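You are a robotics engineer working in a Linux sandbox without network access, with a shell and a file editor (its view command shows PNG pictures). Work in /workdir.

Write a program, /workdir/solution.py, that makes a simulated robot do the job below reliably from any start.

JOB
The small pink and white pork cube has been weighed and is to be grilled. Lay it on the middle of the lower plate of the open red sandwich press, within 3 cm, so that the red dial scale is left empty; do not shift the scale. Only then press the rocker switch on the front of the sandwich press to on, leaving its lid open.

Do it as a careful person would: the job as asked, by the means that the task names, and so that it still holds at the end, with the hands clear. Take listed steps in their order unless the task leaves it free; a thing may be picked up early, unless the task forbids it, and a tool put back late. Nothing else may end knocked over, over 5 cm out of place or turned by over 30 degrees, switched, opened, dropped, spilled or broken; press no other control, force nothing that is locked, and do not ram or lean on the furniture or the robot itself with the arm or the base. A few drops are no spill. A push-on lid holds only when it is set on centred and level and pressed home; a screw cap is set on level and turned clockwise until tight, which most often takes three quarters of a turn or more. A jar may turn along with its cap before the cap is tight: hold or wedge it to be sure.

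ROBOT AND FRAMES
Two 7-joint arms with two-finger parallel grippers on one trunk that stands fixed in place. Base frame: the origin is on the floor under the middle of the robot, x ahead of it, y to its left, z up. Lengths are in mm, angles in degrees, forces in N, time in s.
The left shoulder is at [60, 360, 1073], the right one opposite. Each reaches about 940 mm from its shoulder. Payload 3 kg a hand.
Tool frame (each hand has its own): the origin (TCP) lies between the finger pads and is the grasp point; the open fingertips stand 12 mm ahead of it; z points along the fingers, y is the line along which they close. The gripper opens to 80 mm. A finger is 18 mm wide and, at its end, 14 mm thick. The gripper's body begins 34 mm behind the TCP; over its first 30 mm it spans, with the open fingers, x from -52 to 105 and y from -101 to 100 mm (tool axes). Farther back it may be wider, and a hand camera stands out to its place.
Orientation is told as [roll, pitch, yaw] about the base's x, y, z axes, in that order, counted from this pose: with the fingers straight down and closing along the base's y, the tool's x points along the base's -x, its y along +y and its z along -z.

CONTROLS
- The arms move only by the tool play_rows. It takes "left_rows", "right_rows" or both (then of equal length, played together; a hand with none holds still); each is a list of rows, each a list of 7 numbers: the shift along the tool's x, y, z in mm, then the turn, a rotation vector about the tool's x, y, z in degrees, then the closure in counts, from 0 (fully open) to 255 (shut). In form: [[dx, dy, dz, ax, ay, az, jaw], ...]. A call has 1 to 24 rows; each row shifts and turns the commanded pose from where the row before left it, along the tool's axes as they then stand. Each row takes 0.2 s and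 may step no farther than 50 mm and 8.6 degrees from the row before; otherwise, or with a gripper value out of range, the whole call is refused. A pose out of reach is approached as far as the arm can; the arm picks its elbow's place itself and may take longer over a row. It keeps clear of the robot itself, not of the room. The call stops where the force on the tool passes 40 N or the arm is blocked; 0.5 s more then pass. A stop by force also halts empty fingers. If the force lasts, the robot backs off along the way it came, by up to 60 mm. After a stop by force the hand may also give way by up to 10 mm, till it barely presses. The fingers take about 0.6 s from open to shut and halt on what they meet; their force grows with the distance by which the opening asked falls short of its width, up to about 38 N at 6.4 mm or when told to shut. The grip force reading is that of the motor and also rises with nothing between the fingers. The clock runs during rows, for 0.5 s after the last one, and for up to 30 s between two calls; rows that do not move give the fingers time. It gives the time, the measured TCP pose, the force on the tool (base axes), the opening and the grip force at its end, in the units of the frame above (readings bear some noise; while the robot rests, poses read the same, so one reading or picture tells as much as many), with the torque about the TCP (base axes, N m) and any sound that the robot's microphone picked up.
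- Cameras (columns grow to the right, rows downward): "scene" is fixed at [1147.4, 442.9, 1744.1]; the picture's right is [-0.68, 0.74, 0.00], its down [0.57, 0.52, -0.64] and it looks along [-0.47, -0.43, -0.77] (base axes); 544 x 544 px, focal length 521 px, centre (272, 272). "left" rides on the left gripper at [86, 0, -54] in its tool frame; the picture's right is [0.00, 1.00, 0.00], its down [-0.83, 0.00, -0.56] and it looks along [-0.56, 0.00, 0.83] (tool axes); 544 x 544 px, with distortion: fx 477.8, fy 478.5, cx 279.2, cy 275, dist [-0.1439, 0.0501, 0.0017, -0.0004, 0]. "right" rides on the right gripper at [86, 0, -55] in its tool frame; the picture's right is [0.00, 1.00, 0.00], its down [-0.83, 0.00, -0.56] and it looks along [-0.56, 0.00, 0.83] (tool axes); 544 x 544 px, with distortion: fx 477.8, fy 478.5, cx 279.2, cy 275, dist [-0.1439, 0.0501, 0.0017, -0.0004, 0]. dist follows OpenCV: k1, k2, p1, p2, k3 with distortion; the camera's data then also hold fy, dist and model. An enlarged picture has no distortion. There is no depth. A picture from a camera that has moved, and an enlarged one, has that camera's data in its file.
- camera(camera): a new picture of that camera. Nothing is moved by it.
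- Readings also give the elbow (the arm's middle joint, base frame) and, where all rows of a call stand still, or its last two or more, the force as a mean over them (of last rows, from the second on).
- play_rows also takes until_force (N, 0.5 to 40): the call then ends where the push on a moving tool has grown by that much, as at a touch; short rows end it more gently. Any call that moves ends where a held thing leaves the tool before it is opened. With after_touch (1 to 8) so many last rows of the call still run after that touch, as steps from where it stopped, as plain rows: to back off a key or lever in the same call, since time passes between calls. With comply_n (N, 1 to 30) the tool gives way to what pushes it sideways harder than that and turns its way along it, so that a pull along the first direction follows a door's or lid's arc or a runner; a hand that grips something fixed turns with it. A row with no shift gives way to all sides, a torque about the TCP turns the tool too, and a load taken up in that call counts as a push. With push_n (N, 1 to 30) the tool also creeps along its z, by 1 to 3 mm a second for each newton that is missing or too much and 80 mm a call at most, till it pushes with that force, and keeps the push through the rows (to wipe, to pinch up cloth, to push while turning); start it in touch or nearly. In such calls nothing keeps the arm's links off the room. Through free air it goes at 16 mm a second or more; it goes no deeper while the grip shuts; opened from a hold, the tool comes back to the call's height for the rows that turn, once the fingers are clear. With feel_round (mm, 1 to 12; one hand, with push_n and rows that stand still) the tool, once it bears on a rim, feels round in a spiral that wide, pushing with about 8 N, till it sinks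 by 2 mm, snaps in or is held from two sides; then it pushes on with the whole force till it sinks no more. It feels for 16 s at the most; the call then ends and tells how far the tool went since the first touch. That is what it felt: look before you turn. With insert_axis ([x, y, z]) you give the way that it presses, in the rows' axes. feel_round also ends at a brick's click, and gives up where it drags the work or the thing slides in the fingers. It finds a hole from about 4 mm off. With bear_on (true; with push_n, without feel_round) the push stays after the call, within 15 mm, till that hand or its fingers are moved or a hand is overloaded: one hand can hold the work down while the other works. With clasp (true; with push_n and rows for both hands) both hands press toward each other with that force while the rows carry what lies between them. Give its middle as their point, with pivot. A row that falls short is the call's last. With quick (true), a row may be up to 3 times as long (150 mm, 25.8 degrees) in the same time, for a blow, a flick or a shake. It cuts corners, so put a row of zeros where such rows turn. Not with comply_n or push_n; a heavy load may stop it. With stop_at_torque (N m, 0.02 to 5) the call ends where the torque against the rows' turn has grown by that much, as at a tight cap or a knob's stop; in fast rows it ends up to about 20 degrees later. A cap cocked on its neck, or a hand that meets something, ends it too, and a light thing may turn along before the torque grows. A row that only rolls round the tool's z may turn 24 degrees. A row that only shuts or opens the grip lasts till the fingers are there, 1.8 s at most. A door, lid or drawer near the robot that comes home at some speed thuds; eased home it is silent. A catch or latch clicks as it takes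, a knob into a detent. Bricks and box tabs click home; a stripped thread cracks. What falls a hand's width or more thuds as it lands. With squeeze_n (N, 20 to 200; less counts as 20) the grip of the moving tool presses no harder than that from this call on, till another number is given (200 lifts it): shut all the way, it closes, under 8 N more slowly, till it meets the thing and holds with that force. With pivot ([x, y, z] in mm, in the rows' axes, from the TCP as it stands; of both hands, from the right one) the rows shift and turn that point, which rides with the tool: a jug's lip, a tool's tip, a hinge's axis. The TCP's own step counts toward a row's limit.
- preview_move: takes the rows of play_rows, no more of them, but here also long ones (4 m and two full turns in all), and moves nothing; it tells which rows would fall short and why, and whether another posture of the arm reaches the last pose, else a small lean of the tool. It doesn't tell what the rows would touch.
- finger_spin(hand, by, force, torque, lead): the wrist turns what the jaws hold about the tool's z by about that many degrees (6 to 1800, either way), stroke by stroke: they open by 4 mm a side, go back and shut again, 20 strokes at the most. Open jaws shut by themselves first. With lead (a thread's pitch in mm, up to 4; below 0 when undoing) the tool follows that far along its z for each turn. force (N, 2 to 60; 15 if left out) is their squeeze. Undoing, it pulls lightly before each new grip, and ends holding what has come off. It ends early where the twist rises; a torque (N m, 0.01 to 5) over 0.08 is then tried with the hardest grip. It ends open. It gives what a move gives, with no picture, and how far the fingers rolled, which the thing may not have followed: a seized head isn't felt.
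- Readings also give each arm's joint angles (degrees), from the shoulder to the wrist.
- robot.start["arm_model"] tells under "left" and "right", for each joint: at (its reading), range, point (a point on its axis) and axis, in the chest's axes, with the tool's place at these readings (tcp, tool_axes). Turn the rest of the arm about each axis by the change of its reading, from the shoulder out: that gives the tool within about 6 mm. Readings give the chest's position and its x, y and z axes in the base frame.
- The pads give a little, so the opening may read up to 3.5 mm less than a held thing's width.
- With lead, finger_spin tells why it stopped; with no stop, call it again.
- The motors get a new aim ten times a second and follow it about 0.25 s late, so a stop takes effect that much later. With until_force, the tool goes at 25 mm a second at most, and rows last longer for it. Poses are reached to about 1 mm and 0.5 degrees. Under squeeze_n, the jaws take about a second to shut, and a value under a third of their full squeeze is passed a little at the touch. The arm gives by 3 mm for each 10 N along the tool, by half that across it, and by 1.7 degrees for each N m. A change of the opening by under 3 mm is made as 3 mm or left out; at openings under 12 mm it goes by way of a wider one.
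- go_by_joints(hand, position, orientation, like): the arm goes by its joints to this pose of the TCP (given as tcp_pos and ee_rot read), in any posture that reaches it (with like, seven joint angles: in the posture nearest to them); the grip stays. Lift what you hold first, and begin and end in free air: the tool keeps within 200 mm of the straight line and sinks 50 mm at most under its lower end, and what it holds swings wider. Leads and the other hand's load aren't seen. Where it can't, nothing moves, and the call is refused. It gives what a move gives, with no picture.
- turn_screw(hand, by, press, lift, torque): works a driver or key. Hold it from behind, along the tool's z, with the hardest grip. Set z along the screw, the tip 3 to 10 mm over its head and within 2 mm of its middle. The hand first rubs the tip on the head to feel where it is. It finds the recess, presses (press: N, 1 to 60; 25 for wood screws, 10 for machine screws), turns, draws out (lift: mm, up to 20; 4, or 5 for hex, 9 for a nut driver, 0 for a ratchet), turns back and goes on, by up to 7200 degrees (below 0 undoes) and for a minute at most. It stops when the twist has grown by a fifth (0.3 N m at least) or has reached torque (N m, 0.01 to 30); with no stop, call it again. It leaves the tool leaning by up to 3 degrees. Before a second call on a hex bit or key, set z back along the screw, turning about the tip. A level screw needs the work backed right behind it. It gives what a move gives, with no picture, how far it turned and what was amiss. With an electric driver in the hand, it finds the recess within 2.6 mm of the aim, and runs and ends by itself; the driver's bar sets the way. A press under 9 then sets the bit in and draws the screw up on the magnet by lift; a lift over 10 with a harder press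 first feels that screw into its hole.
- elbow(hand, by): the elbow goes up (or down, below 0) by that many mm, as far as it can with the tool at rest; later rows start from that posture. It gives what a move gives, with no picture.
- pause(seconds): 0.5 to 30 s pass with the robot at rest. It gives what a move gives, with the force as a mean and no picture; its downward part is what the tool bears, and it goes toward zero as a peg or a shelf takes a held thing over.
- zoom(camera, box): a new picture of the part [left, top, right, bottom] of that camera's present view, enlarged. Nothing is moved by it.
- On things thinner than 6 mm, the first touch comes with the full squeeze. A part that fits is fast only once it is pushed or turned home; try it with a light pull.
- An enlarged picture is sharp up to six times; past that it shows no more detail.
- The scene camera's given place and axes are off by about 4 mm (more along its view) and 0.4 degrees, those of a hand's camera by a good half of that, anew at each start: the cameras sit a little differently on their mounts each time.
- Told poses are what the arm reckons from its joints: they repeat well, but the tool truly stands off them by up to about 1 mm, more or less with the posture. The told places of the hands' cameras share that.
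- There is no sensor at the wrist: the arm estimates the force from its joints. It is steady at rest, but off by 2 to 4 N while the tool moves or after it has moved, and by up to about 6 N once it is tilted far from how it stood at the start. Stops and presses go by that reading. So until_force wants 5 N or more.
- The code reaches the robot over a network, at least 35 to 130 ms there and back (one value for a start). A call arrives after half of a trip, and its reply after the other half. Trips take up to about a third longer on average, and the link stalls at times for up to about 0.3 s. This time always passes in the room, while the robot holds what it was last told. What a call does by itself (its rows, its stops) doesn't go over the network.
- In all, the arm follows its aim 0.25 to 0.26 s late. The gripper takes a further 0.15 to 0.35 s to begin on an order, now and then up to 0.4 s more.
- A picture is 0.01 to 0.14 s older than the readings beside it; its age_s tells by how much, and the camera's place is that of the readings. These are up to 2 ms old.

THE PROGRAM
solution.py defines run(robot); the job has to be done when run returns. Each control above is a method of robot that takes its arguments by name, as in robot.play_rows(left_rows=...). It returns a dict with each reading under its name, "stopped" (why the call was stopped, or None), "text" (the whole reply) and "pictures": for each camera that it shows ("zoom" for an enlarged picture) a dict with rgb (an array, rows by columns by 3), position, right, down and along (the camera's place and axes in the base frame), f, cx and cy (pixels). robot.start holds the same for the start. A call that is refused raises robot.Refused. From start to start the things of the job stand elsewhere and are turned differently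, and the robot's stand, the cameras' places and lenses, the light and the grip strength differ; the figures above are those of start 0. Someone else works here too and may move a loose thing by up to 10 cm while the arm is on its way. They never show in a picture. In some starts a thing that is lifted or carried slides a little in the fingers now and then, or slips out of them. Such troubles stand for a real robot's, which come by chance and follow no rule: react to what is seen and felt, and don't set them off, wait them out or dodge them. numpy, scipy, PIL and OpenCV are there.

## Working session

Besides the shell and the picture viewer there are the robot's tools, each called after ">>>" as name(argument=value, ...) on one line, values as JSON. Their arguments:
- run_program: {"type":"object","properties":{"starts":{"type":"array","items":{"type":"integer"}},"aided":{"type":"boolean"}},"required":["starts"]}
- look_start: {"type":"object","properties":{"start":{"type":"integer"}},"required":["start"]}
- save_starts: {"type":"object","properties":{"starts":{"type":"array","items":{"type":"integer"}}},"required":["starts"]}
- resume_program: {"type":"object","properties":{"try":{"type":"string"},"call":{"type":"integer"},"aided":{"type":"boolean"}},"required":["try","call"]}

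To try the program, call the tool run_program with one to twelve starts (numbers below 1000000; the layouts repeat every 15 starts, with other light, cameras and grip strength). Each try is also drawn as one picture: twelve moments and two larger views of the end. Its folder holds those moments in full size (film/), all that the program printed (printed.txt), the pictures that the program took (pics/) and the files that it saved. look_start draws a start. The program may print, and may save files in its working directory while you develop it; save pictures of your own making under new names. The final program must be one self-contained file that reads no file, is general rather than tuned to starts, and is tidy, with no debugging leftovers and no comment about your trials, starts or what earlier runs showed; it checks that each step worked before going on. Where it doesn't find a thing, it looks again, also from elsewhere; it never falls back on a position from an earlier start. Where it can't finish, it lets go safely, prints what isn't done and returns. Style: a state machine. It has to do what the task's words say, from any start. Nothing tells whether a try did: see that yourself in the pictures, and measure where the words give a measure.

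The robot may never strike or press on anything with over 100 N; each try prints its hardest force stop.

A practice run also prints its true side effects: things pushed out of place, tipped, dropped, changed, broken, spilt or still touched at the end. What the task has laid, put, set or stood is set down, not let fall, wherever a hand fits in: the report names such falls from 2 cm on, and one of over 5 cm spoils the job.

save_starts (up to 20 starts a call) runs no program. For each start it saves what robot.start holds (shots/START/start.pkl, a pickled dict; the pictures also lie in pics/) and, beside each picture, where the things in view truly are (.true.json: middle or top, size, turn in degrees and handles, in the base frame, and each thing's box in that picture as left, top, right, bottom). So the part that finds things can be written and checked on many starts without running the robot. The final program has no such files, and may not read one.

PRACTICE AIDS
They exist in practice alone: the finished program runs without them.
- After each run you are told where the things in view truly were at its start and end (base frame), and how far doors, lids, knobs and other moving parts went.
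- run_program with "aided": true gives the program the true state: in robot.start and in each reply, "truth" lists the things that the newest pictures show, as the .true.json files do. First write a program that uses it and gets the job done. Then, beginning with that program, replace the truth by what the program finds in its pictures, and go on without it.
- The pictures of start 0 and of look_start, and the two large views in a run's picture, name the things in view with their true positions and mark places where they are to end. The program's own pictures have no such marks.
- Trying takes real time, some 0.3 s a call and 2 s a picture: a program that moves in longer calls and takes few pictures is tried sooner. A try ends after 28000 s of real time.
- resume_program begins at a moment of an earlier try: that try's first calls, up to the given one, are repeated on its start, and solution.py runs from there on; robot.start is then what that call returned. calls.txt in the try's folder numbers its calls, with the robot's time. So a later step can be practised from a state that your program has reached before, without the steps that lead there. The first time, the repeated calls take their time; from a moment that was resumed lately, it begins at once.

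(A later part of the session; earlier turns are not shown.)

View /workdir/dev/m_right0.jpg

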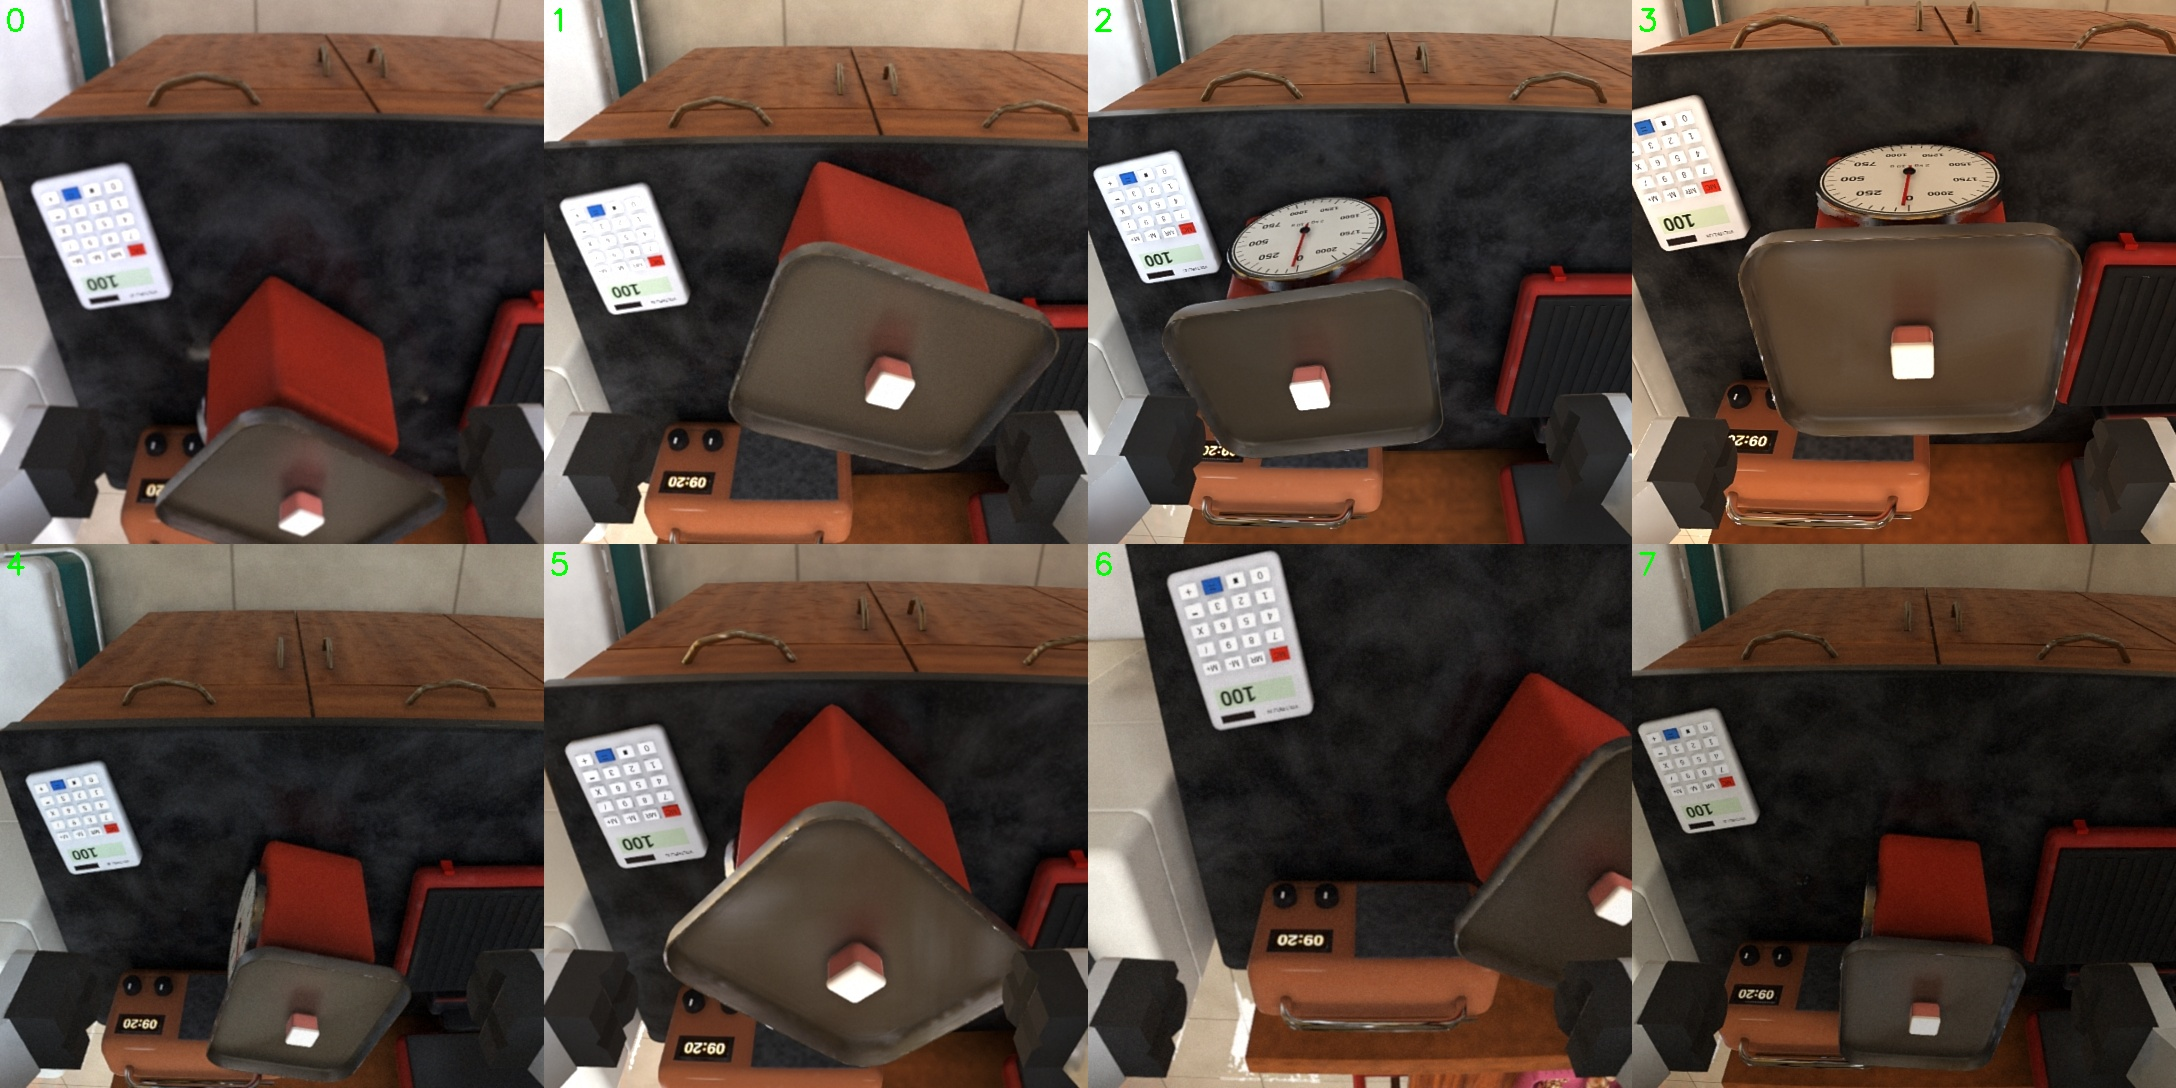

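View /workdir/dev/m_left0.jpg

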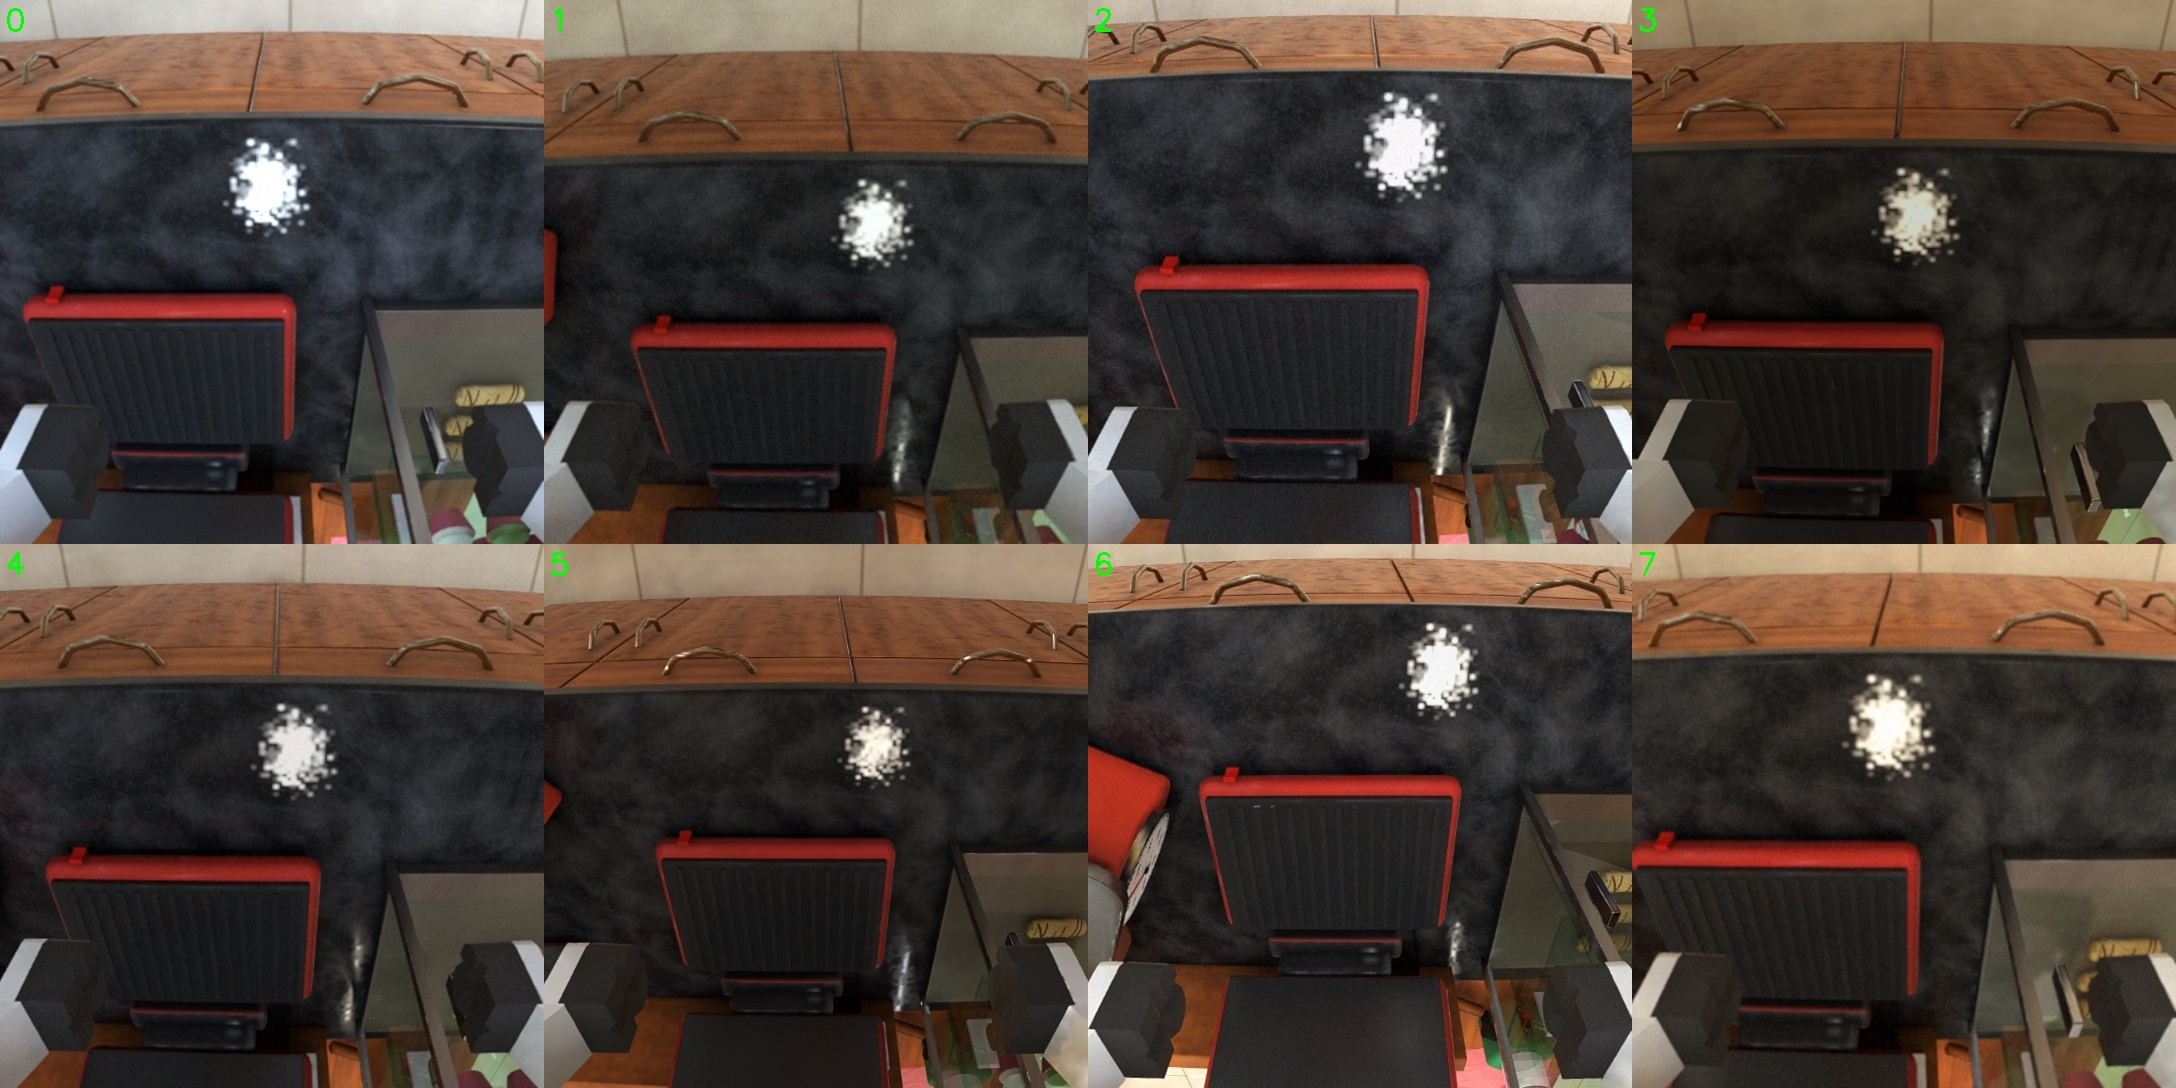

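```bash
cd /workdir; python3 -c "
import json
for s in (17,18,19):
    for t in json.load(open(f'shots/{s}/pics/000_scene.true.json'))['things']: print(s,t)
"
```

```text
17 {'name': 'pork cube', 'centre': [701.0, -183.0, 1093.0], 'size': [28.0, 26.0, 24.0], 'yaw': -170.0, 'tilt': 0, 'foot_top_z': [1081.0, 1105.0], 'box': [293, 233, 310, 250]}
17 {'name': 'second sandwich press plate', 'top': [839.0, 190.0, 938.0], 'size': [250.0, 179.0], 'yaw': -90.0}
17 {'name': 'sandwich press switch', 'centre': [719.0, 80.0, 908.0], 'handles': [[717.0, 80.0, 901.0]], 'moves': 'turns', 'axis': [0.0, -1.0, 0.0], 'pivot': [720.0, 80.0, 908.0], 'now': -7.0, 'shut_open': [-7.0, 7.0], 'box': [217, 381, 225, 394]}
17 {'name': 'dial scale', 'centre': [699.0, -183.0, 962.0], 'size': [160.0, 135.0, 165.0], 'yaw': -80.0, 'tilt': 0, 'foot_top_z': [880.0, 1045.0], 'box': [258, 264, 344, 356]}
17 {'name': 'scale pan', 'centre': [701.0, -183.0, 1080.0], 'moves': 'slides', 'axis': [0.0, 0.0, -1.0], 'now': 0.2, 'shut_open': [-3.0, 24.0], 'box': [247, 215, 354, 278]}
17 {'name': 'right cake case door', 'centre': [788.0, 570.0, 1060.0], 'handles': [[775.0, 460.0, 1050.0]], 'moves': 'slides', 'axis': [0.0, 1.0, 0.0], 'now': 0.0, 'shut_open': [0.0, 240.0], 'box': [0, 347, 57, 544]}
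17 {'name': 'sandwich press', 'centre': [856.0, 190.0, 914.0], 'size': [300.0, 263.0, 67.0], 'yaw': -90.0, 'tilt': 0, 'foot_top_z': [880.0, 947.0], 'box': [25, 334, 228, 479]}
17 {'name': 'sandwich press plate', 'centre': [1019.0, 190.0, 1086.0], 'handles': [[1040.0, 190.0, 1245.0]], 'moves': 'turns', 'axis': [0.0, 1.0, 0.0], 'pivot': [974.0, 190.0, 951.0], 'now': 100.0, 'shut_open': [0.0, 100.0], 'box': [0, 179, 118, 386]}
18 {'name': 'pork cube', 'centre': [746.0, -190.0, 1093.0], 'size': [28.0, 26.0, 24.0], 'yaw': -178.0, 'tilt': 0, 'foot_top_z': [1081.0, 1105.0], 'box': [157, 362, 185, 393]}
18 {'name': 'second sandwich press plate', 'top': [889.0, 140.0, 938.0], 'size': [250.0, 179.0], 'yaw': -90.0}
18 {'name': 'sandwich press switch', 'centre': [769.0, 30.0, 908.0], 'handles': [[767.0, 30.0, 901.0]], 'moves': 'turns', 'axis': [0.0, -1.0, 0.0], 'pivot': [771.0, 30.0, 908.0], 'now': -7.0, 'shut_open': [-7.0, 7.0], 'box': [297, 385, 305, 393]}
18 {'name': 'dial scale', 'centre': [743.0, -190.0, 962.0], 'size': [160.0, 135.0, 165.0], 'yaw': -88.0, 'tilt': 0, 'foot_top_z': [880.0, 1045.0], 'box': [108, 403, 250, 527]}
18 {'name': 'scale pan', 'centre': [746.0, -190.0, 1080.0], 'moves': 'slides', 'axis': [0.0, 0.0, -1.0], 'now': 0.2, 'shut_open': [-3.0, 24.0], 'box': [77, 315, 263, 463]}
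18 {'name': 'right cake case door', 'centre': [838.0, 520.0, 1060.0], 'handles': [[825.0, 410.0, 1050.0]], 'moves': 'slides', 'axis': [0.0, 1.0, 0.0], 'now': 0.0, 'shut_open': [0.0, 240.0], 'box': [454, 173, 544, 316]}
19 {'name': 'pork cube', 'centre': [826.0, -110.0, 1093.0], 'size': [28.0, 26.0, 24.0], 'yaw': -106.0, 'tilt': 0, 'foot_top_z': [1081.0, 1105.0], 'box': [151, 320, 175, 344]}
19 {'name': 'second sandwich press plate', 'top': [889.0, 190.0, 938.0], 'size': [250.0, 179.0], 'yaw': -90.0}
19 {'name': 'sandwich press switch', 'centre': [769.0, 80.0, 908.0], 'handles': [[767.0, 80.0, 901.0]], 'moves': 'turns', 'axis': [0.0, -1.0, 0.0], 'pivot': [770.0, 80.0, 908.0], 'now': -7.0, 'shut_open': [-7.0, 7.0], 'box': [283, 360, 291, 364]}
19 {'name': 'dial scale', 'centre': [825.0, -112.0, 962.0], 'size': [160.0, 135.0, 165.0], 'yaw': -16.0, 'tilt': 0, 'foot_top_z': [880.0, 1045.0], 'box': [118, 338, 229, 433]}
19 {'name': 'right cake case door', 'centre': [838.0, 570.0, 1060.0], 'handles': [[825.0, 460.0, 1050.0]], 'moves': 'slides', 'axis': [0.0, 1.0, 0.0], 'now': 0.0, 'shut_open': [0.0, 240.0], 'box': [480, 357, 544, 430]}
19 {'name': 'scale pan', 'centre': [826.0, -110.0, 1080.0], 'moves': 'slides', 'axis': [0.0, 0.0, -1.0], 'now': 0.2, 'shut_open': [-3.0, 24.0], 'box': [88, 270, 235, 407]}
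```

```bash
cd /workdir; cat > dev/lib.py <<'E'
import numpy as np, cv2, pickle
from scipy.spatial.transform import Rotation as Rot
R0=np.diag([-1.,1,-1])
def rpy2R(r): return Rot.from_euler('xyz',r,degrees=True).as_matrix()@R0
def R2rpy(R): return Rot.from_matrix(R@R0).as_euler('xyz',degrees=True)
def ori(yaw,tilt,roll=0):
    return Rot.from_euler('z',yaw,degrees=True).as_matrix()@Rot.from_euler('y',-tilt,degrees=True).as_matrix()@Rot.from_euler('x',roll,degrees=True).as_matrix()@R0
class B:
    def __init__(s,robot):
        s.r=robot; s.last=robot.start; s.jaw={'left':0,'right':0}; s.n=0
    def pose(s,h): return np.array(s.last[h+'_tcp_pos'],float),rpy2R(s.last[h+'_ee_rot'])
    def rows(s,h,p,R,step=40,ang=8):
        p0,Ra=s.pose(h); p=np.array(p,float)
        rv=Rot.from_matrix(Ra.T@R).as_rotvec(degrees=True)
        n=max(1,int(np.ceil(max(np.linalg.norm(p-p0)/step,np.linalg.norm(rv)/ang))))
        out=[];Rc=Ra
        for i in range(n):
            out.append([*map(float,Rc.T@(p-p0)/n),*map(float,rv/n),s.jaw[h]])
            Rc=Rc@Rot.from_rotvec(rv/n,degrees=True).as_matrix()
        return out
    def move(s,h,p,R,step=40,ang=8,**k):
        rows=s.rows(h,p,R,step,ang)
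        for i in range(0,len(rows),24):
            s.last=s.r.play_rows(**{h+'_rows':rows[i:i+24]},**k)
            if s.last['stopped']: print('STOP',s.last['stopped']); break
        print('move',h,np.round(p,1),'->',s.last[h+'_tcp_pos'],s.last[h+'_ee_rot'],'F',s.last[h+'_wrist_force'],'q',s.last[h+'_joint angles'])
        return s.last
    def grip(s,h,c,n=1,**k):
        s.jaw[h]=int(c); s.last=s.r.play_rows(**{h+'_rows':[[0,0,0,0,0,0,int(c)]]*n},**k)
        print('grip',h,c,s.last[h+'_grip_width'],s.last[h+'_gripper_force'],s.last['stopped'])
        return s.last
    def snap(s,cam,name,box=None):
        r=s.r.camera(camera=cam) if box is None else s.r.zoom(camera=cam,box=box)
        pickle.dump({'pic':r['pictures'][cam if box is None else 'zoom'],'state':{k:v for k,v in s.last.items() if k!='pictures'}},open(name+'.pkl','wb'))
        return r
def thing(r,name):
    return next((t for t in r['truth'] if t['name']==name),None)
E
cat > dev/e1.py <<'E'
def run(robot):
    b=B(robot)
    print(robot.start.get('truth'))
    r=b.move('right',[450,-200,1250],ori(0,0)); print(r['text']); print(r.keys(), r['pictures'].keys())
    b.move('left',[450,150,1300],ori(-90,45))
    r=b.snap('left','prof'); print(r['text'],r.keys())
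    b.grip('right',255)
    b.snap('left','prof_shut')
    b.move('right',[450,-200,1250],ori(90,0))
    b.snap('left','front_shut')
    b.grip('right',0)
    b.snap('left','front')
    b.move('left',[450,200,1300],ori(-45,20))
    b.move('right',[400,-350,1250],ori(0,0))
    b.move('left',[680,60,1050],ori(0,10))
    b.snap('left','sw0')
    b.move('left',[690,40,960],ori(0,20))
    r=b.snap('left','sw1')
    print(r['truth'])
    print(robot.preview_move(left_rows=b.rows('left',[1000,140,1000],ori(0,10),step=100))['text'])
E
cat dev/lib.py dev/e1.py > solution.py
```

```text
(no output)
```

>>> run_program(starts=[0], aided=true)

```text
start 0: the program ran to its end; ended at 21 s after 16 calls; force stops 0; side effects: none; picture: runs/002_start0/film.png
truly, at the start (base frame, mm): pork cube middle [844.0, -229.0, 1093.0], turned -36.0 degrees; second sandwich press plate top [889.0, 140.0, 938.0], turned -90.0 degrees; sandwich press switch middle [769.0, 30.0, 908.0], turned to -7.0 degrees (shut -7.0, open 7.0); dial scale middle [846.0, -231.0, 962.0], turned 54.0 degrees; scale pan middle [844.0, -229.0, 1080.0], slid to 0.2 (shut -3.0, open 24.0); calculator middle [710.0, -420.0, 890.0], turned -80.0 degrees; right cake case door middle [838.0, 520.0, 1060.0], slid to 0.0 (shut 0.0, open 240.0)
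truly, at the end (base frame, mm): pork cube middle [844.0, -229.0, 1093.0], turned -36.0 degrees; second sandwich press plate top [889.0, 140.0, 938.0], turned -90.0 degrees; sandwich press switch middle [769.0, 30.0, 908.0], turned to -7.0 degrees (shut -7.0, open 7.0); dial scale middle [846.0, -231.0, 962.0], turned 54.0 degrees; sandwich press middle [906.0, 140.0, 914.0], turned -90.0 degrees; game drawer middle [799.0, 50.0, 735.0], slid to 0.0 (shut 0.0, open 370.0); scale pan middle [844.0, -229.0, 1080.0], slid to 0.2 (shut -3.0, open 24.0); sandwich press cord middle [1049.0, 221.0, 892.0]; sandwich press plate middle [1069.0, 140.0, 1086.0], turned to 100.0 degrees (shut 0.0, open 100.0); battery drawer middle [799.0, -330.0, 735.0], slid to 0.0 (shut 0.0, open 370.0)
truly, parts that move: sandwich press switch turns from -7 (shut) to 7 (open) degrees: -7 at the start, -7 to -7 on the way, -7 at the end; scale pan slides from -3 (shut) to 24 (open) mm: 0.2 at the start, 0.2 to 0.2 on the way, 0.2 at the end; right cake case door slides from 0 (shut) to 240 (open) mm: 0 at the start, 0 to 0 on the way, 0 at the end; game drawer slides from 0 (shut) to 370 (open) mm: 0 at the start, 0 to 0 on the way, 0 at the end; sandwich press plate turns from 0 (shut) to 100 (open) degrees: 100 at the start, 100 to 100 on the way, 100 at the end; battery drawer slides from 0 (shut) to 370 (open) mm: 0 at the start, 0 to 0 on the way, 0 at the end
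49.7, -200.0, 1250.1] [0.1, 0.0, 90.3] F [-0.7, 0.2, 0.4] q [25.0, -24.2, -2.1, 117.2, -0.8, 87.1, -67.2]
grip right 0 80.0 0.0 None
move left [ 450  200 1300] -> [451.3, 200.0, 1300.6] [0.2, -20.2, -44.8] F [2.0, 0.7, 1.3] q [10.3, -34.4, 5.8, 123.4, 13.4, 73.3, -31.1]
move right [ 400 -350 1250] -> [399.8, -350.1, 1250.3] [0.2, -0.1, 0.0] F [-0.4, -0.2, 0.1] q [0.6, -38.5, 0.6, 128.0, 0.6, 90.3, 1.1]
move left [ 680   60 1050] -> [679.1, 59.5, 1047.9] [0.4, -9.8, -0.2] F [1.9, 0.9, 2.2] q [10.4, 22.0, 19.0, 95.6, -14.4, 55.6, 34.8]
move left [690  40 960] -> [689.5, 39.9, 961.1] [-0.2, -20.0, 0.1] F [1.1, 0.1, -0.3] q [15.7, 27.4, 13.4, 103.1, -26.7, 34.8, 46.9]
[{'name': 'pork cube', 'centre': [844.0, -229.0, 1093.0], 'size': [28.0, 26.0, 24.0], 'yaw': -36.0, 'tilt': 0, 'foot_top_z': [1081.0, 1105.0]}, {'name': 'second sandwich press plate', 'top': [889.0, 140.0, 938.0], 'size': [250.0, 179.0], 'yaw': -90.0}, {'name': 'sandwich press switch', 'centre': [769.0, 30.0, 908.0], 'handles': [[767.0, 30.0, 901.0]], 'moves': 'turns', 'axis': [0.0, -1.0, 0.0], 'pivot': [771.0, 30.0, 908.0], 'now': -7.0, 'shut_open': [-7.0, 7.0]}, {'name': 'dial scale', 'centre': [846.0, -231.0, 962.0], 'size': [160.0, 135.0, 165.0], 'yaw': 54.0, 'tilt': 0, 'foot_top_z': [880.0, 1045.0]}, {'name': 'sandwich press', 'centre': [906.0, 140.0, 914.0], 'size': [300.0, 263.0, 67.0], 'yaw': -90.0, 'tilt': 0, 'foot_top_z': [880.0, 947.0]}, {'name': 'game drawer', 'centre': [799.0, 50.0, 735.0], 'handles': [[580.0, 50.0, 759.0]], 'moves': 'slides', 'axis': [-1.0, 0.0, 0.0], 'now': 0.0, 'shut_open': [0.0, 370.0]}, {'name': 'scale pan', 'centre': [844.0, -229.0, 1080.0], 'moves': 'slides', 'axis': [0.0, 0.0, -1.0], 'now': 0.2, 'shut_open': [-3.0, 24.0]}, {'name': 'sandwich press cord', 'centre': [1049.0,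 221.0, 892.0], 'corners': [[1022.0, 140.0, 901.0], [1112.0, 260.0, 911.0], [1028.0, 254.0, 883.0], [1010.0, 140.0, 910.0]], 'top_z': 940.0}, {'name': 'sandwich press plate', 'centre': [1069.0, 140.0, 1086.0], 'handles': [[1090.0, 140.0, 1245.0]], 'moves': 'turns', 'axis': [0.0, 1.0, 0.0], 'pivot': [1024.0, 140.0, 951.0], 'now': 100.0, 'shut_open': [0.0, 100.0]}, {'name': 'battery drawer', 'centre': [799.0, -330.0, 735.0], 'handles': [[580.0, -330.0, 759.0]], 'moves': 'slides', 'axis': [-1.0, 0.0, 0.0], 'now': 0.0, 'shut_open': [0.0, 370.0]}]
left hand would fall short: row 3, 4 (row 3: the arm is stretched; short by 60.0 mm and 2.0 degrees; no clear posture reaches the last pose from here)
```

```bash
cd /workdir; ls runs/002_start0 runs/002_start0/pics; cat runs/002_start0/calls.txt; sed -n 2,60p runs/002_start0/printed.txt | cut -c1-400 | head -60
```

```text
runs/002_start0:
calls.txt
film
film.png
front.pkl
front_shut.pkl
pics
printed.txt
prof.pkl
prof_shut.pkl
solution.py
sw0.pkl
sw1.pkl

runs/002_start0/pics:
000_left.json
000_left.png
000_right.json
000_right.png
000_scene.json
000_scene.png
003_left.json
003_left.png
006_left.json
006_left.png
008_left.json
008_left.png
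011_left.json
011_left.png
016_left.json
016_left.png
018_left.json
018_left.png
1 1.4 s play_rows
2 4.7 s play_rows
3 4.8 s camera
4 6.5 s play_rows
5 6.6 s camera
6 9.7 s play_rows
7 9.9 s camera
8 11.5 s play_rows
9 11.7 s camera
10 13.8 s play_rows
11 16.8 s play_rows
12 19.6 s play_rows
13 19.7 s camera
14 21.0 s play_rows
15 21.1 s camera
16 21.3 s preview_move
move right [ 450 -200 1250] -> [449.9, -200.3, 1249.5] [-0.1, -0.1, -0.1] F [1.2, 0.1, 0.6] q [9.8, -24.8, 9.8, 117.4, 4.0, 87.0, 18.6]
t: 1.4
left_tcp_pos: [554.8, 273.1, 1255.2]
left_ee_rot: [0.0, 0.0, -0.1]
left_wrist_force: [0.8, 0.5, 0.2]
left_torque: [-0.17, 0.11, 0.1]
left_grip_width: 80.0
left_gripper_force: 0.0
left_joint angles: [4.4, -10.1, 5.0, 102.8, 0.9, 87.3, 9.2]
left_elbow: [84.9, 350.9, 1399.0]
right_tcp_pos: [449.9, -200.3, 1249.5]
right_ee_rot: [-0.1, -0.1, -0.1]
right_wrist_force: [1.2, 0.1, 0.6]
right_torque: [0.02, 0.09, 0.0]
right_grip_width: 80.0
right_gripper_force: 0.0
right_joint angles: [9.8, -24.8, 9.8, 117.4, 4.0, 87.0, 18.6]
right_elbow: [-0.0, -356.0, 1394.2]
right joints allow a turn about the tool's z of: [160.0, -240.0]
chest position: [0.2, 0.1, 1073.0]
chest axes: [[1.0, 0.0, -0.0003], [0.0, 1.0, 0.0], [0.0003, 0.0, 1.0]]
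dict_keys(['stopped', 'text', 't', 'left_tcp_pos', 'left_ee_rot', 'left_wrist_force', 'left_torque', 'left_grip_width', 'left_gripper_force', 'left_joint angles', 'left_elbow', 'right_tcp_pos', 'right_ee_rot', 'right_wrist_force', 'right_torque', 'right_grip_width', 'right_gripper_force', 'right_joint angles', 'right_elbow', "right joints allow a turn about the tool's z of", 'chest position', 'che
move left [ 450  150 1300] -> [448.7, 150.0, 1300.0] [0.1, -44.9, -90.2] F [2.1, 2.3, 3.8] q [28.8, -30.4, -12.9, 124.6, 37.8, 73.9, -80.4]
taken dict_keys(['stopped', 'text', 'taken', 'truth', 'pictures'])
grip right 255 0.0 29.9 None
move right [ 450 -200 1250] -> [449.7, -200.0, 1250.1] [0.1, 0.0, 90.3] F [-0.7, 0.2, 0.4] q [25.0, -24.2, -2.1, 117.2, -0.8, 87.1, -67.2]
grip right 0 80.0 0.0 None
move left [ 450  200 1300] -> [451.3, 200.0, 1300.6] [0.2, -20.2, -44.8] F [2.0, 0.7, 1.3] q [10.3, -34.4, 5.8, 123.4, 13.4, 73.3, -31.1]
move right [ 400 -350 1250] -> [399.8, -350.1, 1250.3] [0.2, -0.1, 0.0] F [-0.4, -0.2, 0.1] q [0.6, -38.5, 0.6, 128.0, 0.6, 90.3, 1.1]
move left [ 680   60 1050] -> [679.1, 59.5, 1047.9] [0.4, -9.8, -0.2] F [1.9, 0.9, 2.2] q [10.4, 22.0, 19.0, 95.6, -14.4, 55.6, 34.8]
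move left [690  40 960] -> [689.5, 39.9, 961.1] [-0.2, -20.0, 0.1] F [1.1, 0.1, -0.3] q [15.7, 27.4, 13.4, 103.1, -26.7, 34.8, 46.9]
[{'name': 'pork cube', 'centre': [844.0, -229.0, 1093.0], 'size': [28.0, 26.0, 24.0], 'yaw': -36.0, 'tilt': 0, 'foot_top_z': [1081.0, 1105.0]}, {'name': 'second sandwich press plate', 'top': [889.0, 140.0, 938.0], 'size': [250.0, 179.0], 'yaw': -90.0}, {'name': 'sandwich press switch', 'centre': [769.0, 30.0, 908.0], 'handles': [[767.0, 30.0, 901.0]], 'moves': 'turns', 'axis': [0.0, -1.0, 0.0], 'p
left hand would fall short: row 3, 4 (row 3: the arm is stretched; short by 60.0 mm and 2.0 degrees; no clear posture reaches the last pose from here)
```

View /workdir/runs/002_start0/film.png

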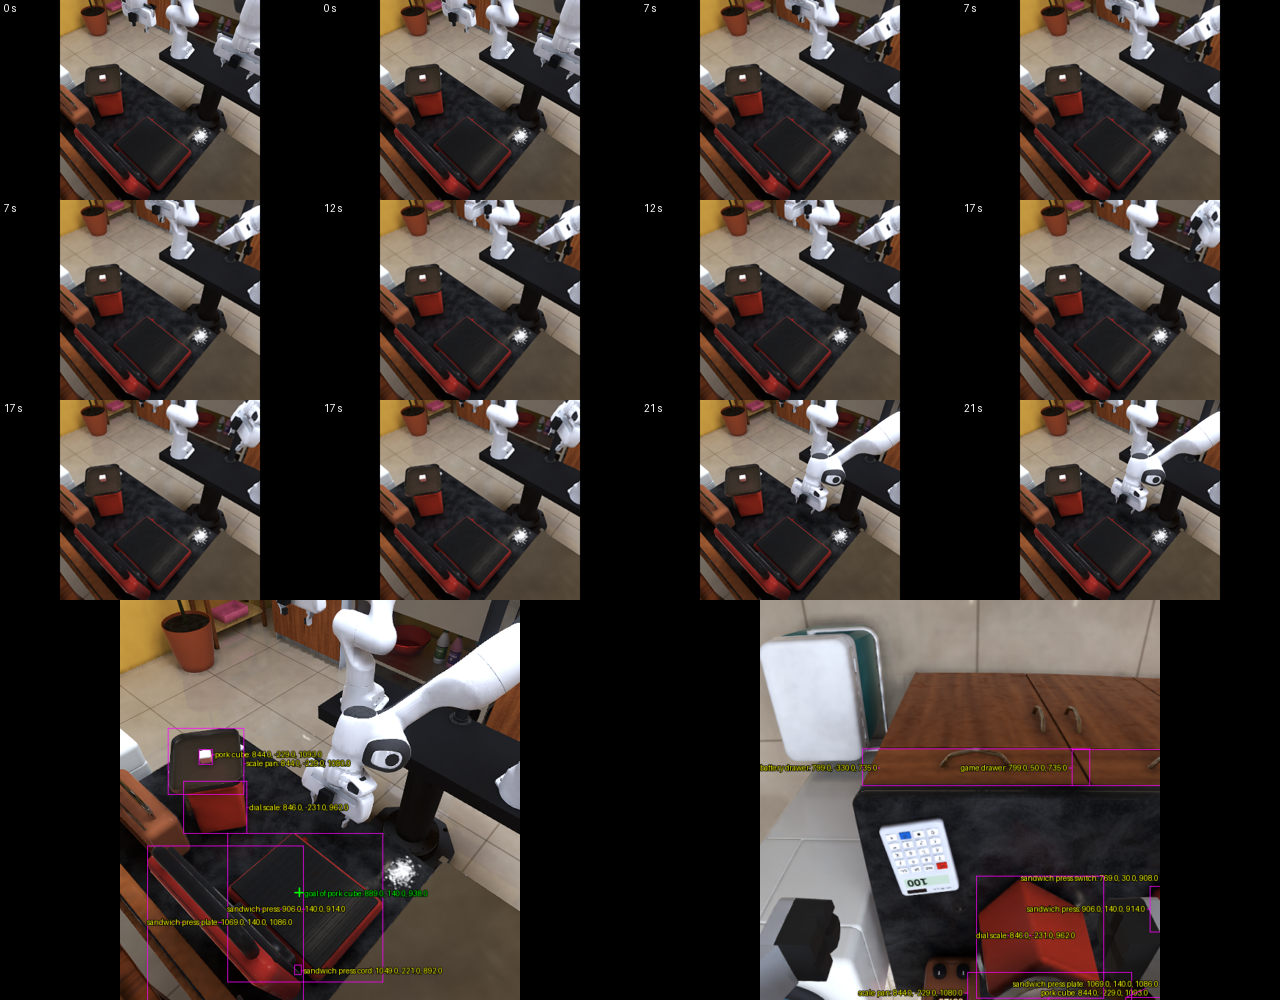

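```bash
cd /workdir; cat > dev/mp.py <<'E'
import sys,cv2,numpy as np,glob
# usage: mp.py out cols flip files...
out,cols,flip=sys.argv[1],int(sys.argv[2]),int(sys.argv[3])
ims=[]
for f in sys.argv[4:]:
    im=cv2.imread(f); im=cv2.resize(im,(544,544))
    if flip and 'scene' not in f: im=im[::-1,::-1].copy()
    cv2.putText(im,'/'.join(f.split('/')[-3::2]),(4,16),0,.5,(0,255,0),1); ims.append(im)
while len(ims)%cols: ims.append(np.zeros_like(ims[0]))
cv2.imwrite(out,np.vstack([np.hstack(ims[i:i+cols]) for i in range(0,len(ims),cols)]))
E
python3 dev/mp.py dev/v.png 3 1 runs/002_start0/pics/0{03,06,08,11,16,18}_left.png
```

```text
(no output)
```

View /workdir/dev/v.png

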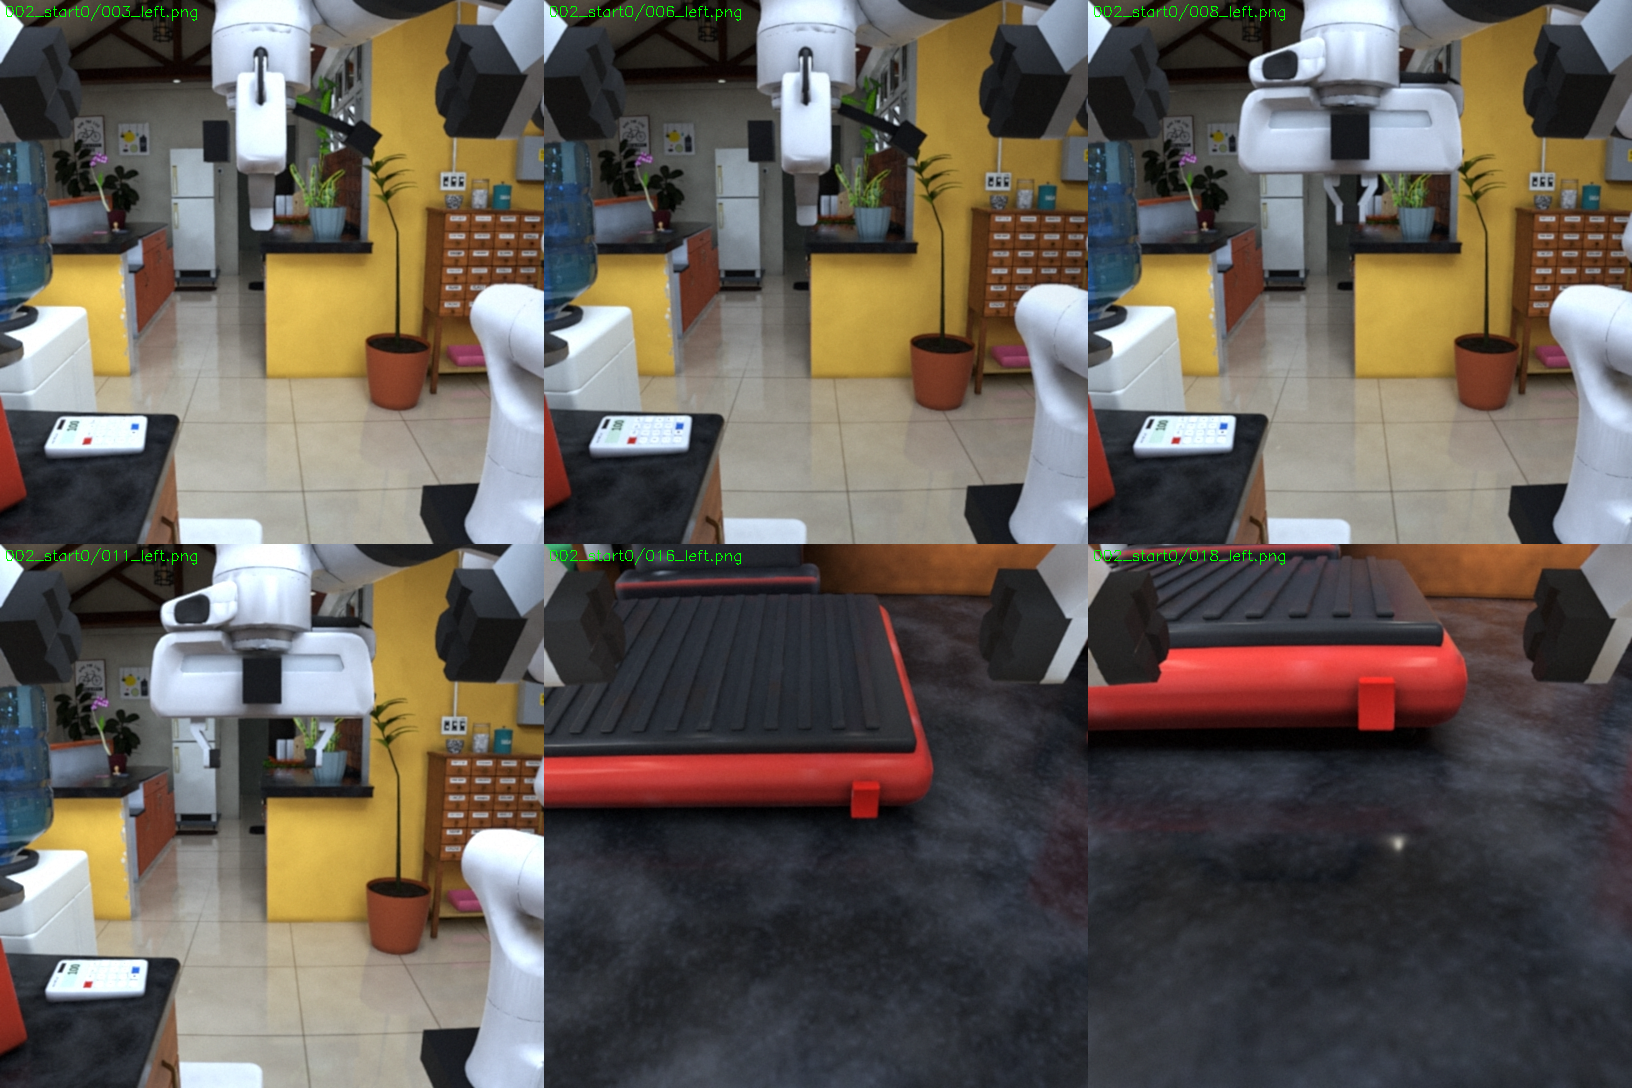

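```bash
cd /workdir; cat > dev/e2.py <<'E'
def run(robot):
    b=B(robot)
    b.move('right',[450,-200,1230],ori(0,0))
    b.move('left',[450,200,1350],ori(-90,56))
    b.snap('left','prof')
    b.snap('left','prof_z',[170,190,390,410])
    b.move('right',[450,-200,1230],ori(90,0))
    b.snap('left','front')
    b.snap('left','front_z',[170,190,390,410])
    b.grip('right',255)
    b.snap('left','front_shut_z',[220,300,340,420])
    b.grip('right',0)
    b.move('left',[450,250,1300],ori(0,30))
    b.snap('left','room_l')
    b.move('left',[450,250,1300],ori(20,45))
    b.snap('left','room_l2')
    b.move('right',[500,-230,1150],ori(0,45))
    b.snap('right','scale_side')
    b.move('right',[500,-230,1300],ori(0,25))
    b.snap('right','room_r')
    b.move('right',[750,-230,1300],ori(0,-5))
    b.snap('right','scale_top')
    b.move('right',[400,-350,1250],ori(0,0))
    b.move('left',[650,100,1100],ori(0,10))
    b.move('left',[700,30,925],ori(0,20))
    b.snap('left','sw_off')
    b.snap('left','sw_off_z',[200,320,360,480])
    b.grip('left',255)
    R=ori(0,20)
    tip=np.array([-9,0,12.])
    b.move('left',np.array([750,30,901])-R@tip,R)
    b.snap('left','sw_near')
    r=b.move('left',np.array([775,30,901])-R@tip,R,step=2,until_force=10)
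    print(r['text']); print(thing(b.snap('left','sw_touch'),'sandwich press switch'))
    b.move('left',[700,30,925],ori(0,20))
    b.grip('left',0)
    b.snap('left','sw_on')
    b.snap('left','sw_on_z',[200,320,360,480])
    b.snap('scene','scene_on')
E
cat dev/lib.py dev/e2.py > solution.py
```

```text
(no output)
```

>>> run_program(starts=[0], aided=true)

```text
start 0: the program ran to its end; ended at 41 s after 35 calls; force stops 0; side effects: none; picture: runs/003_start0/film.png
truly, at the start (base frame, mm): pork cube middle [844.0, -229.0, 1093.0], turned -36.0 degrees; second sandwich press plate top [889.0, 140.0, 938.0], turned -90.0 degrees; sandwich press switch middle [769.0, 30.0, 908.0], turned to -7.0 degrees (shut -7.0, open 7.0); dial scale middle [846.0, -231.0, 962.0], turned 54.0 degrees; scale pan middle [844.0, -229.0, 1080.0], slid to 0.2 (shut -3.0, open 24.0); calculator middle [710.0, -420.0, 890.0], turned -80.0 degrees; right cake case door middle [838.0, 520.0, 1060.0], slid to 0.0 (shut 0.0, open 240.0)
truly, at the end (base frame, mm): pork cube middle [844.0, -229.0, 1093.0], turned -36.0 degrees; second sandwich press plate top [891.0, 138.0, 938.0], turned -89.0 degrees; sandwich press switch middle [772.0, 27.0, 907.0], turned to 7.0 degrees (shut -7.0, open 7.0); dial scale middle [846.0, -231.0, 962.0], turned 54.0 degrees; game drawer middle [799.0, 50.0, 735.0], slid to 0.0 (shut 0.0, open 370.0); sandwich press middle [908.0, 139.0, 914.0], turned -89.0 degrees; scale pan middle [844.0, -229.0, 1080.0], slid to 0.2 (shut -3.0, open 24.0); sandwich press cord middle [1050.0, 221.0, 892.0]; sandwich press plate middle [1071.0, 141.0, 1086.0], turned to 100.0 degrees (shut 0.0, open 100.0); battery drawer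 middle [799.0, -330.0, 735.0], slid to 0.0 (shut 0.0, open 370.0)
truly, parts that move: sandwich press switch turns from -7 (shut) to 7 (open) degrees: -7 at the start, -7 to 7 on the way, 7 at the end; scale pan slides from -3 (shut) to 24 (open) mm: 0.2 at the start, 0.2 to 0.2 on the way, 0.2 at the end; right cake case door slides from 0 (shut) to 240 (open) mm: 0 at the start, 0 to 0 on the way, 0 at the end; sandwich press plate turns from 0 (shut) to 100 (open) degrees: 100 at the start, 100 to 100 on the way, 100 at the end; game drawer slides from 0 (shut) to 370 (open) mm: 0 at the start, 0 to 0 on the way, 0 at the end; battery drawer slides from 0 (shut) to 370 (open) mm: 0 at the start, 0 to 0 on the way, 0 at the end
, 1300.0] [-0.1, -30.1, 0.2] F [0.6, -0.7, -0.8] q [-15.1, -48.1, 22.4, 133.5, 15.9, 62.2, 1.3]
move left [ 450  250 1300] -> [450.4, 249.4, 1299.5] [-0.1, -45.0, 19.8] F [4.6, -3.8, 0.8] q [-24.3, -58.6, 33.3, 140.7, 13.5, 49.8, 20.9]
move right [ 500 -230 1150] -> [499.7, -229.8, 1149.2] [0.1, -45.2, 0.2] F [-0.5, -1.9, 0.3] q [-6.3, -38.2, 25.6, 158.0, 5.5, 13.9, 15.5]
move right [ 500 -230 1300] -> [500.6, -229.7, 1300.7] [0.0, -24.9, -0.1] F [0.4, -2.5, 1.7] q [-4.9, -32.9, 17.7, 123.2, 4.9, 64.0, 11.0]
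move right [ 750 -230 1300] -> [709.0, -229.4, 1300.9] [0.2, -0.2, -0.1] F [-2.6, 0.1, 1.3] q [4.2, 39.0, 21.2, 26.8, -14.4, 115.1, 14.8]
move right [ 400 -350 1250] -> [399.6, -351.1, 1250.3] [-0.1, 0.2, -0.1] F [-1.4, -0.1, 0.1] q [-18.3, -39.7, 13.2, 127.6, 8.3, 91.4, -7.8]
move left [ 650  100 1100] -> [650.3, 99.6, 1100.0] [0.2, -9.9, -0.1] F [1.0, 0.1, 0.8] q [-30.2, 21.1, 62.5, 101.5, -27.1, 62.0, 40.7]
move left [700  30 925] -> [699.7, 30.7, 925.8] [0.1, -19.8, 0.2] F [1.5, -0.1, 0.4] q [-7.4, 41.0, 42.3, 97.3, -54.3, 43.3, 62.0]
grip left 255 0.0 29.2 None
move left [737.4  30.  909.2] -> [737.2, 30.0, 908.7] [0.1, -19.8, -0.3] F [0.5, -1.9, 0.7] q [-4.5, 47.5, 40.0, 88.3, -54.4, 44.7, 58.0]
move left [762.4  30.  909.2] -> [758.4, 28.7, 907.6] [0.1, -19.8, 0.0] F [-7.2, -0.6, -1.8] q [-2.6, 50.7, 39.1, 82.4, -53.6, 46.4, 55.7]
t: 37.7
left_tcp_pos: [758.4, 28.7, 907.6]
left_ee_rot: [0.1, -19.8, 0.0]
left_wrist_force: [-7.2, -0.6, -1.8]
left_torque: [-0.18, 0.24, -0.03]
left_grip_width: 0.0
left_gripper_force: 29.4
left_joint angles: [-2.6, 50.7, 39.1, 82.4, -53.6, 46.4, 55.7]
left_elbow: [347.1, 321.1, 1223.9]
right_tcp_pos: [399.1, -350.7, 1250.8]
right_ee_rot: [-0.1, 0.2, -0.1]
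right_wrist_force: [-0.7, -0.5, 3.0]
right_torque: [0.1, -0.13, 0.02]
right_grip_width: 80.0
right_gripper_force: 0.0
right_joint angles: [-18.3, -39.6, 13.3, 127.6, 8.2, 91.5, -7.8]
right_elbow: [-67.1, -298.0, 1367.9]
left joints allow a turn about the tool's z of: [270.0, -110.0]
chest position: [-0.4, 0.1, 1073.0]
chest axes: [[1.0, 0.0, 0.0003], [0.0, 1.0, 0.0], [-0.0003, 0.0, 1.0]]
heard: click
{'name': 'sandwich press switch', 'centre': [772.0, 27.0, 907.0], 'handles': [[771.0, 27.0, 900.0]], 'moves': 'turns', 'axis': [0.01, -1.0, 0.0], 'pivot': [774.0, 27.0, 908.0], 'now': 7.0, 'shut_open': [-7.0, 7.0]}
move left [700  30 925] -> [704.6, 32.1, 926.8] [0.1, -20.4, 0.2] F [2.7, -0.2, 0.2] q [-7.4, 41.2, 42.1, 96.9, -54.8, 42.9, 62.0]
grip left 0 80.0 0.0 None
```

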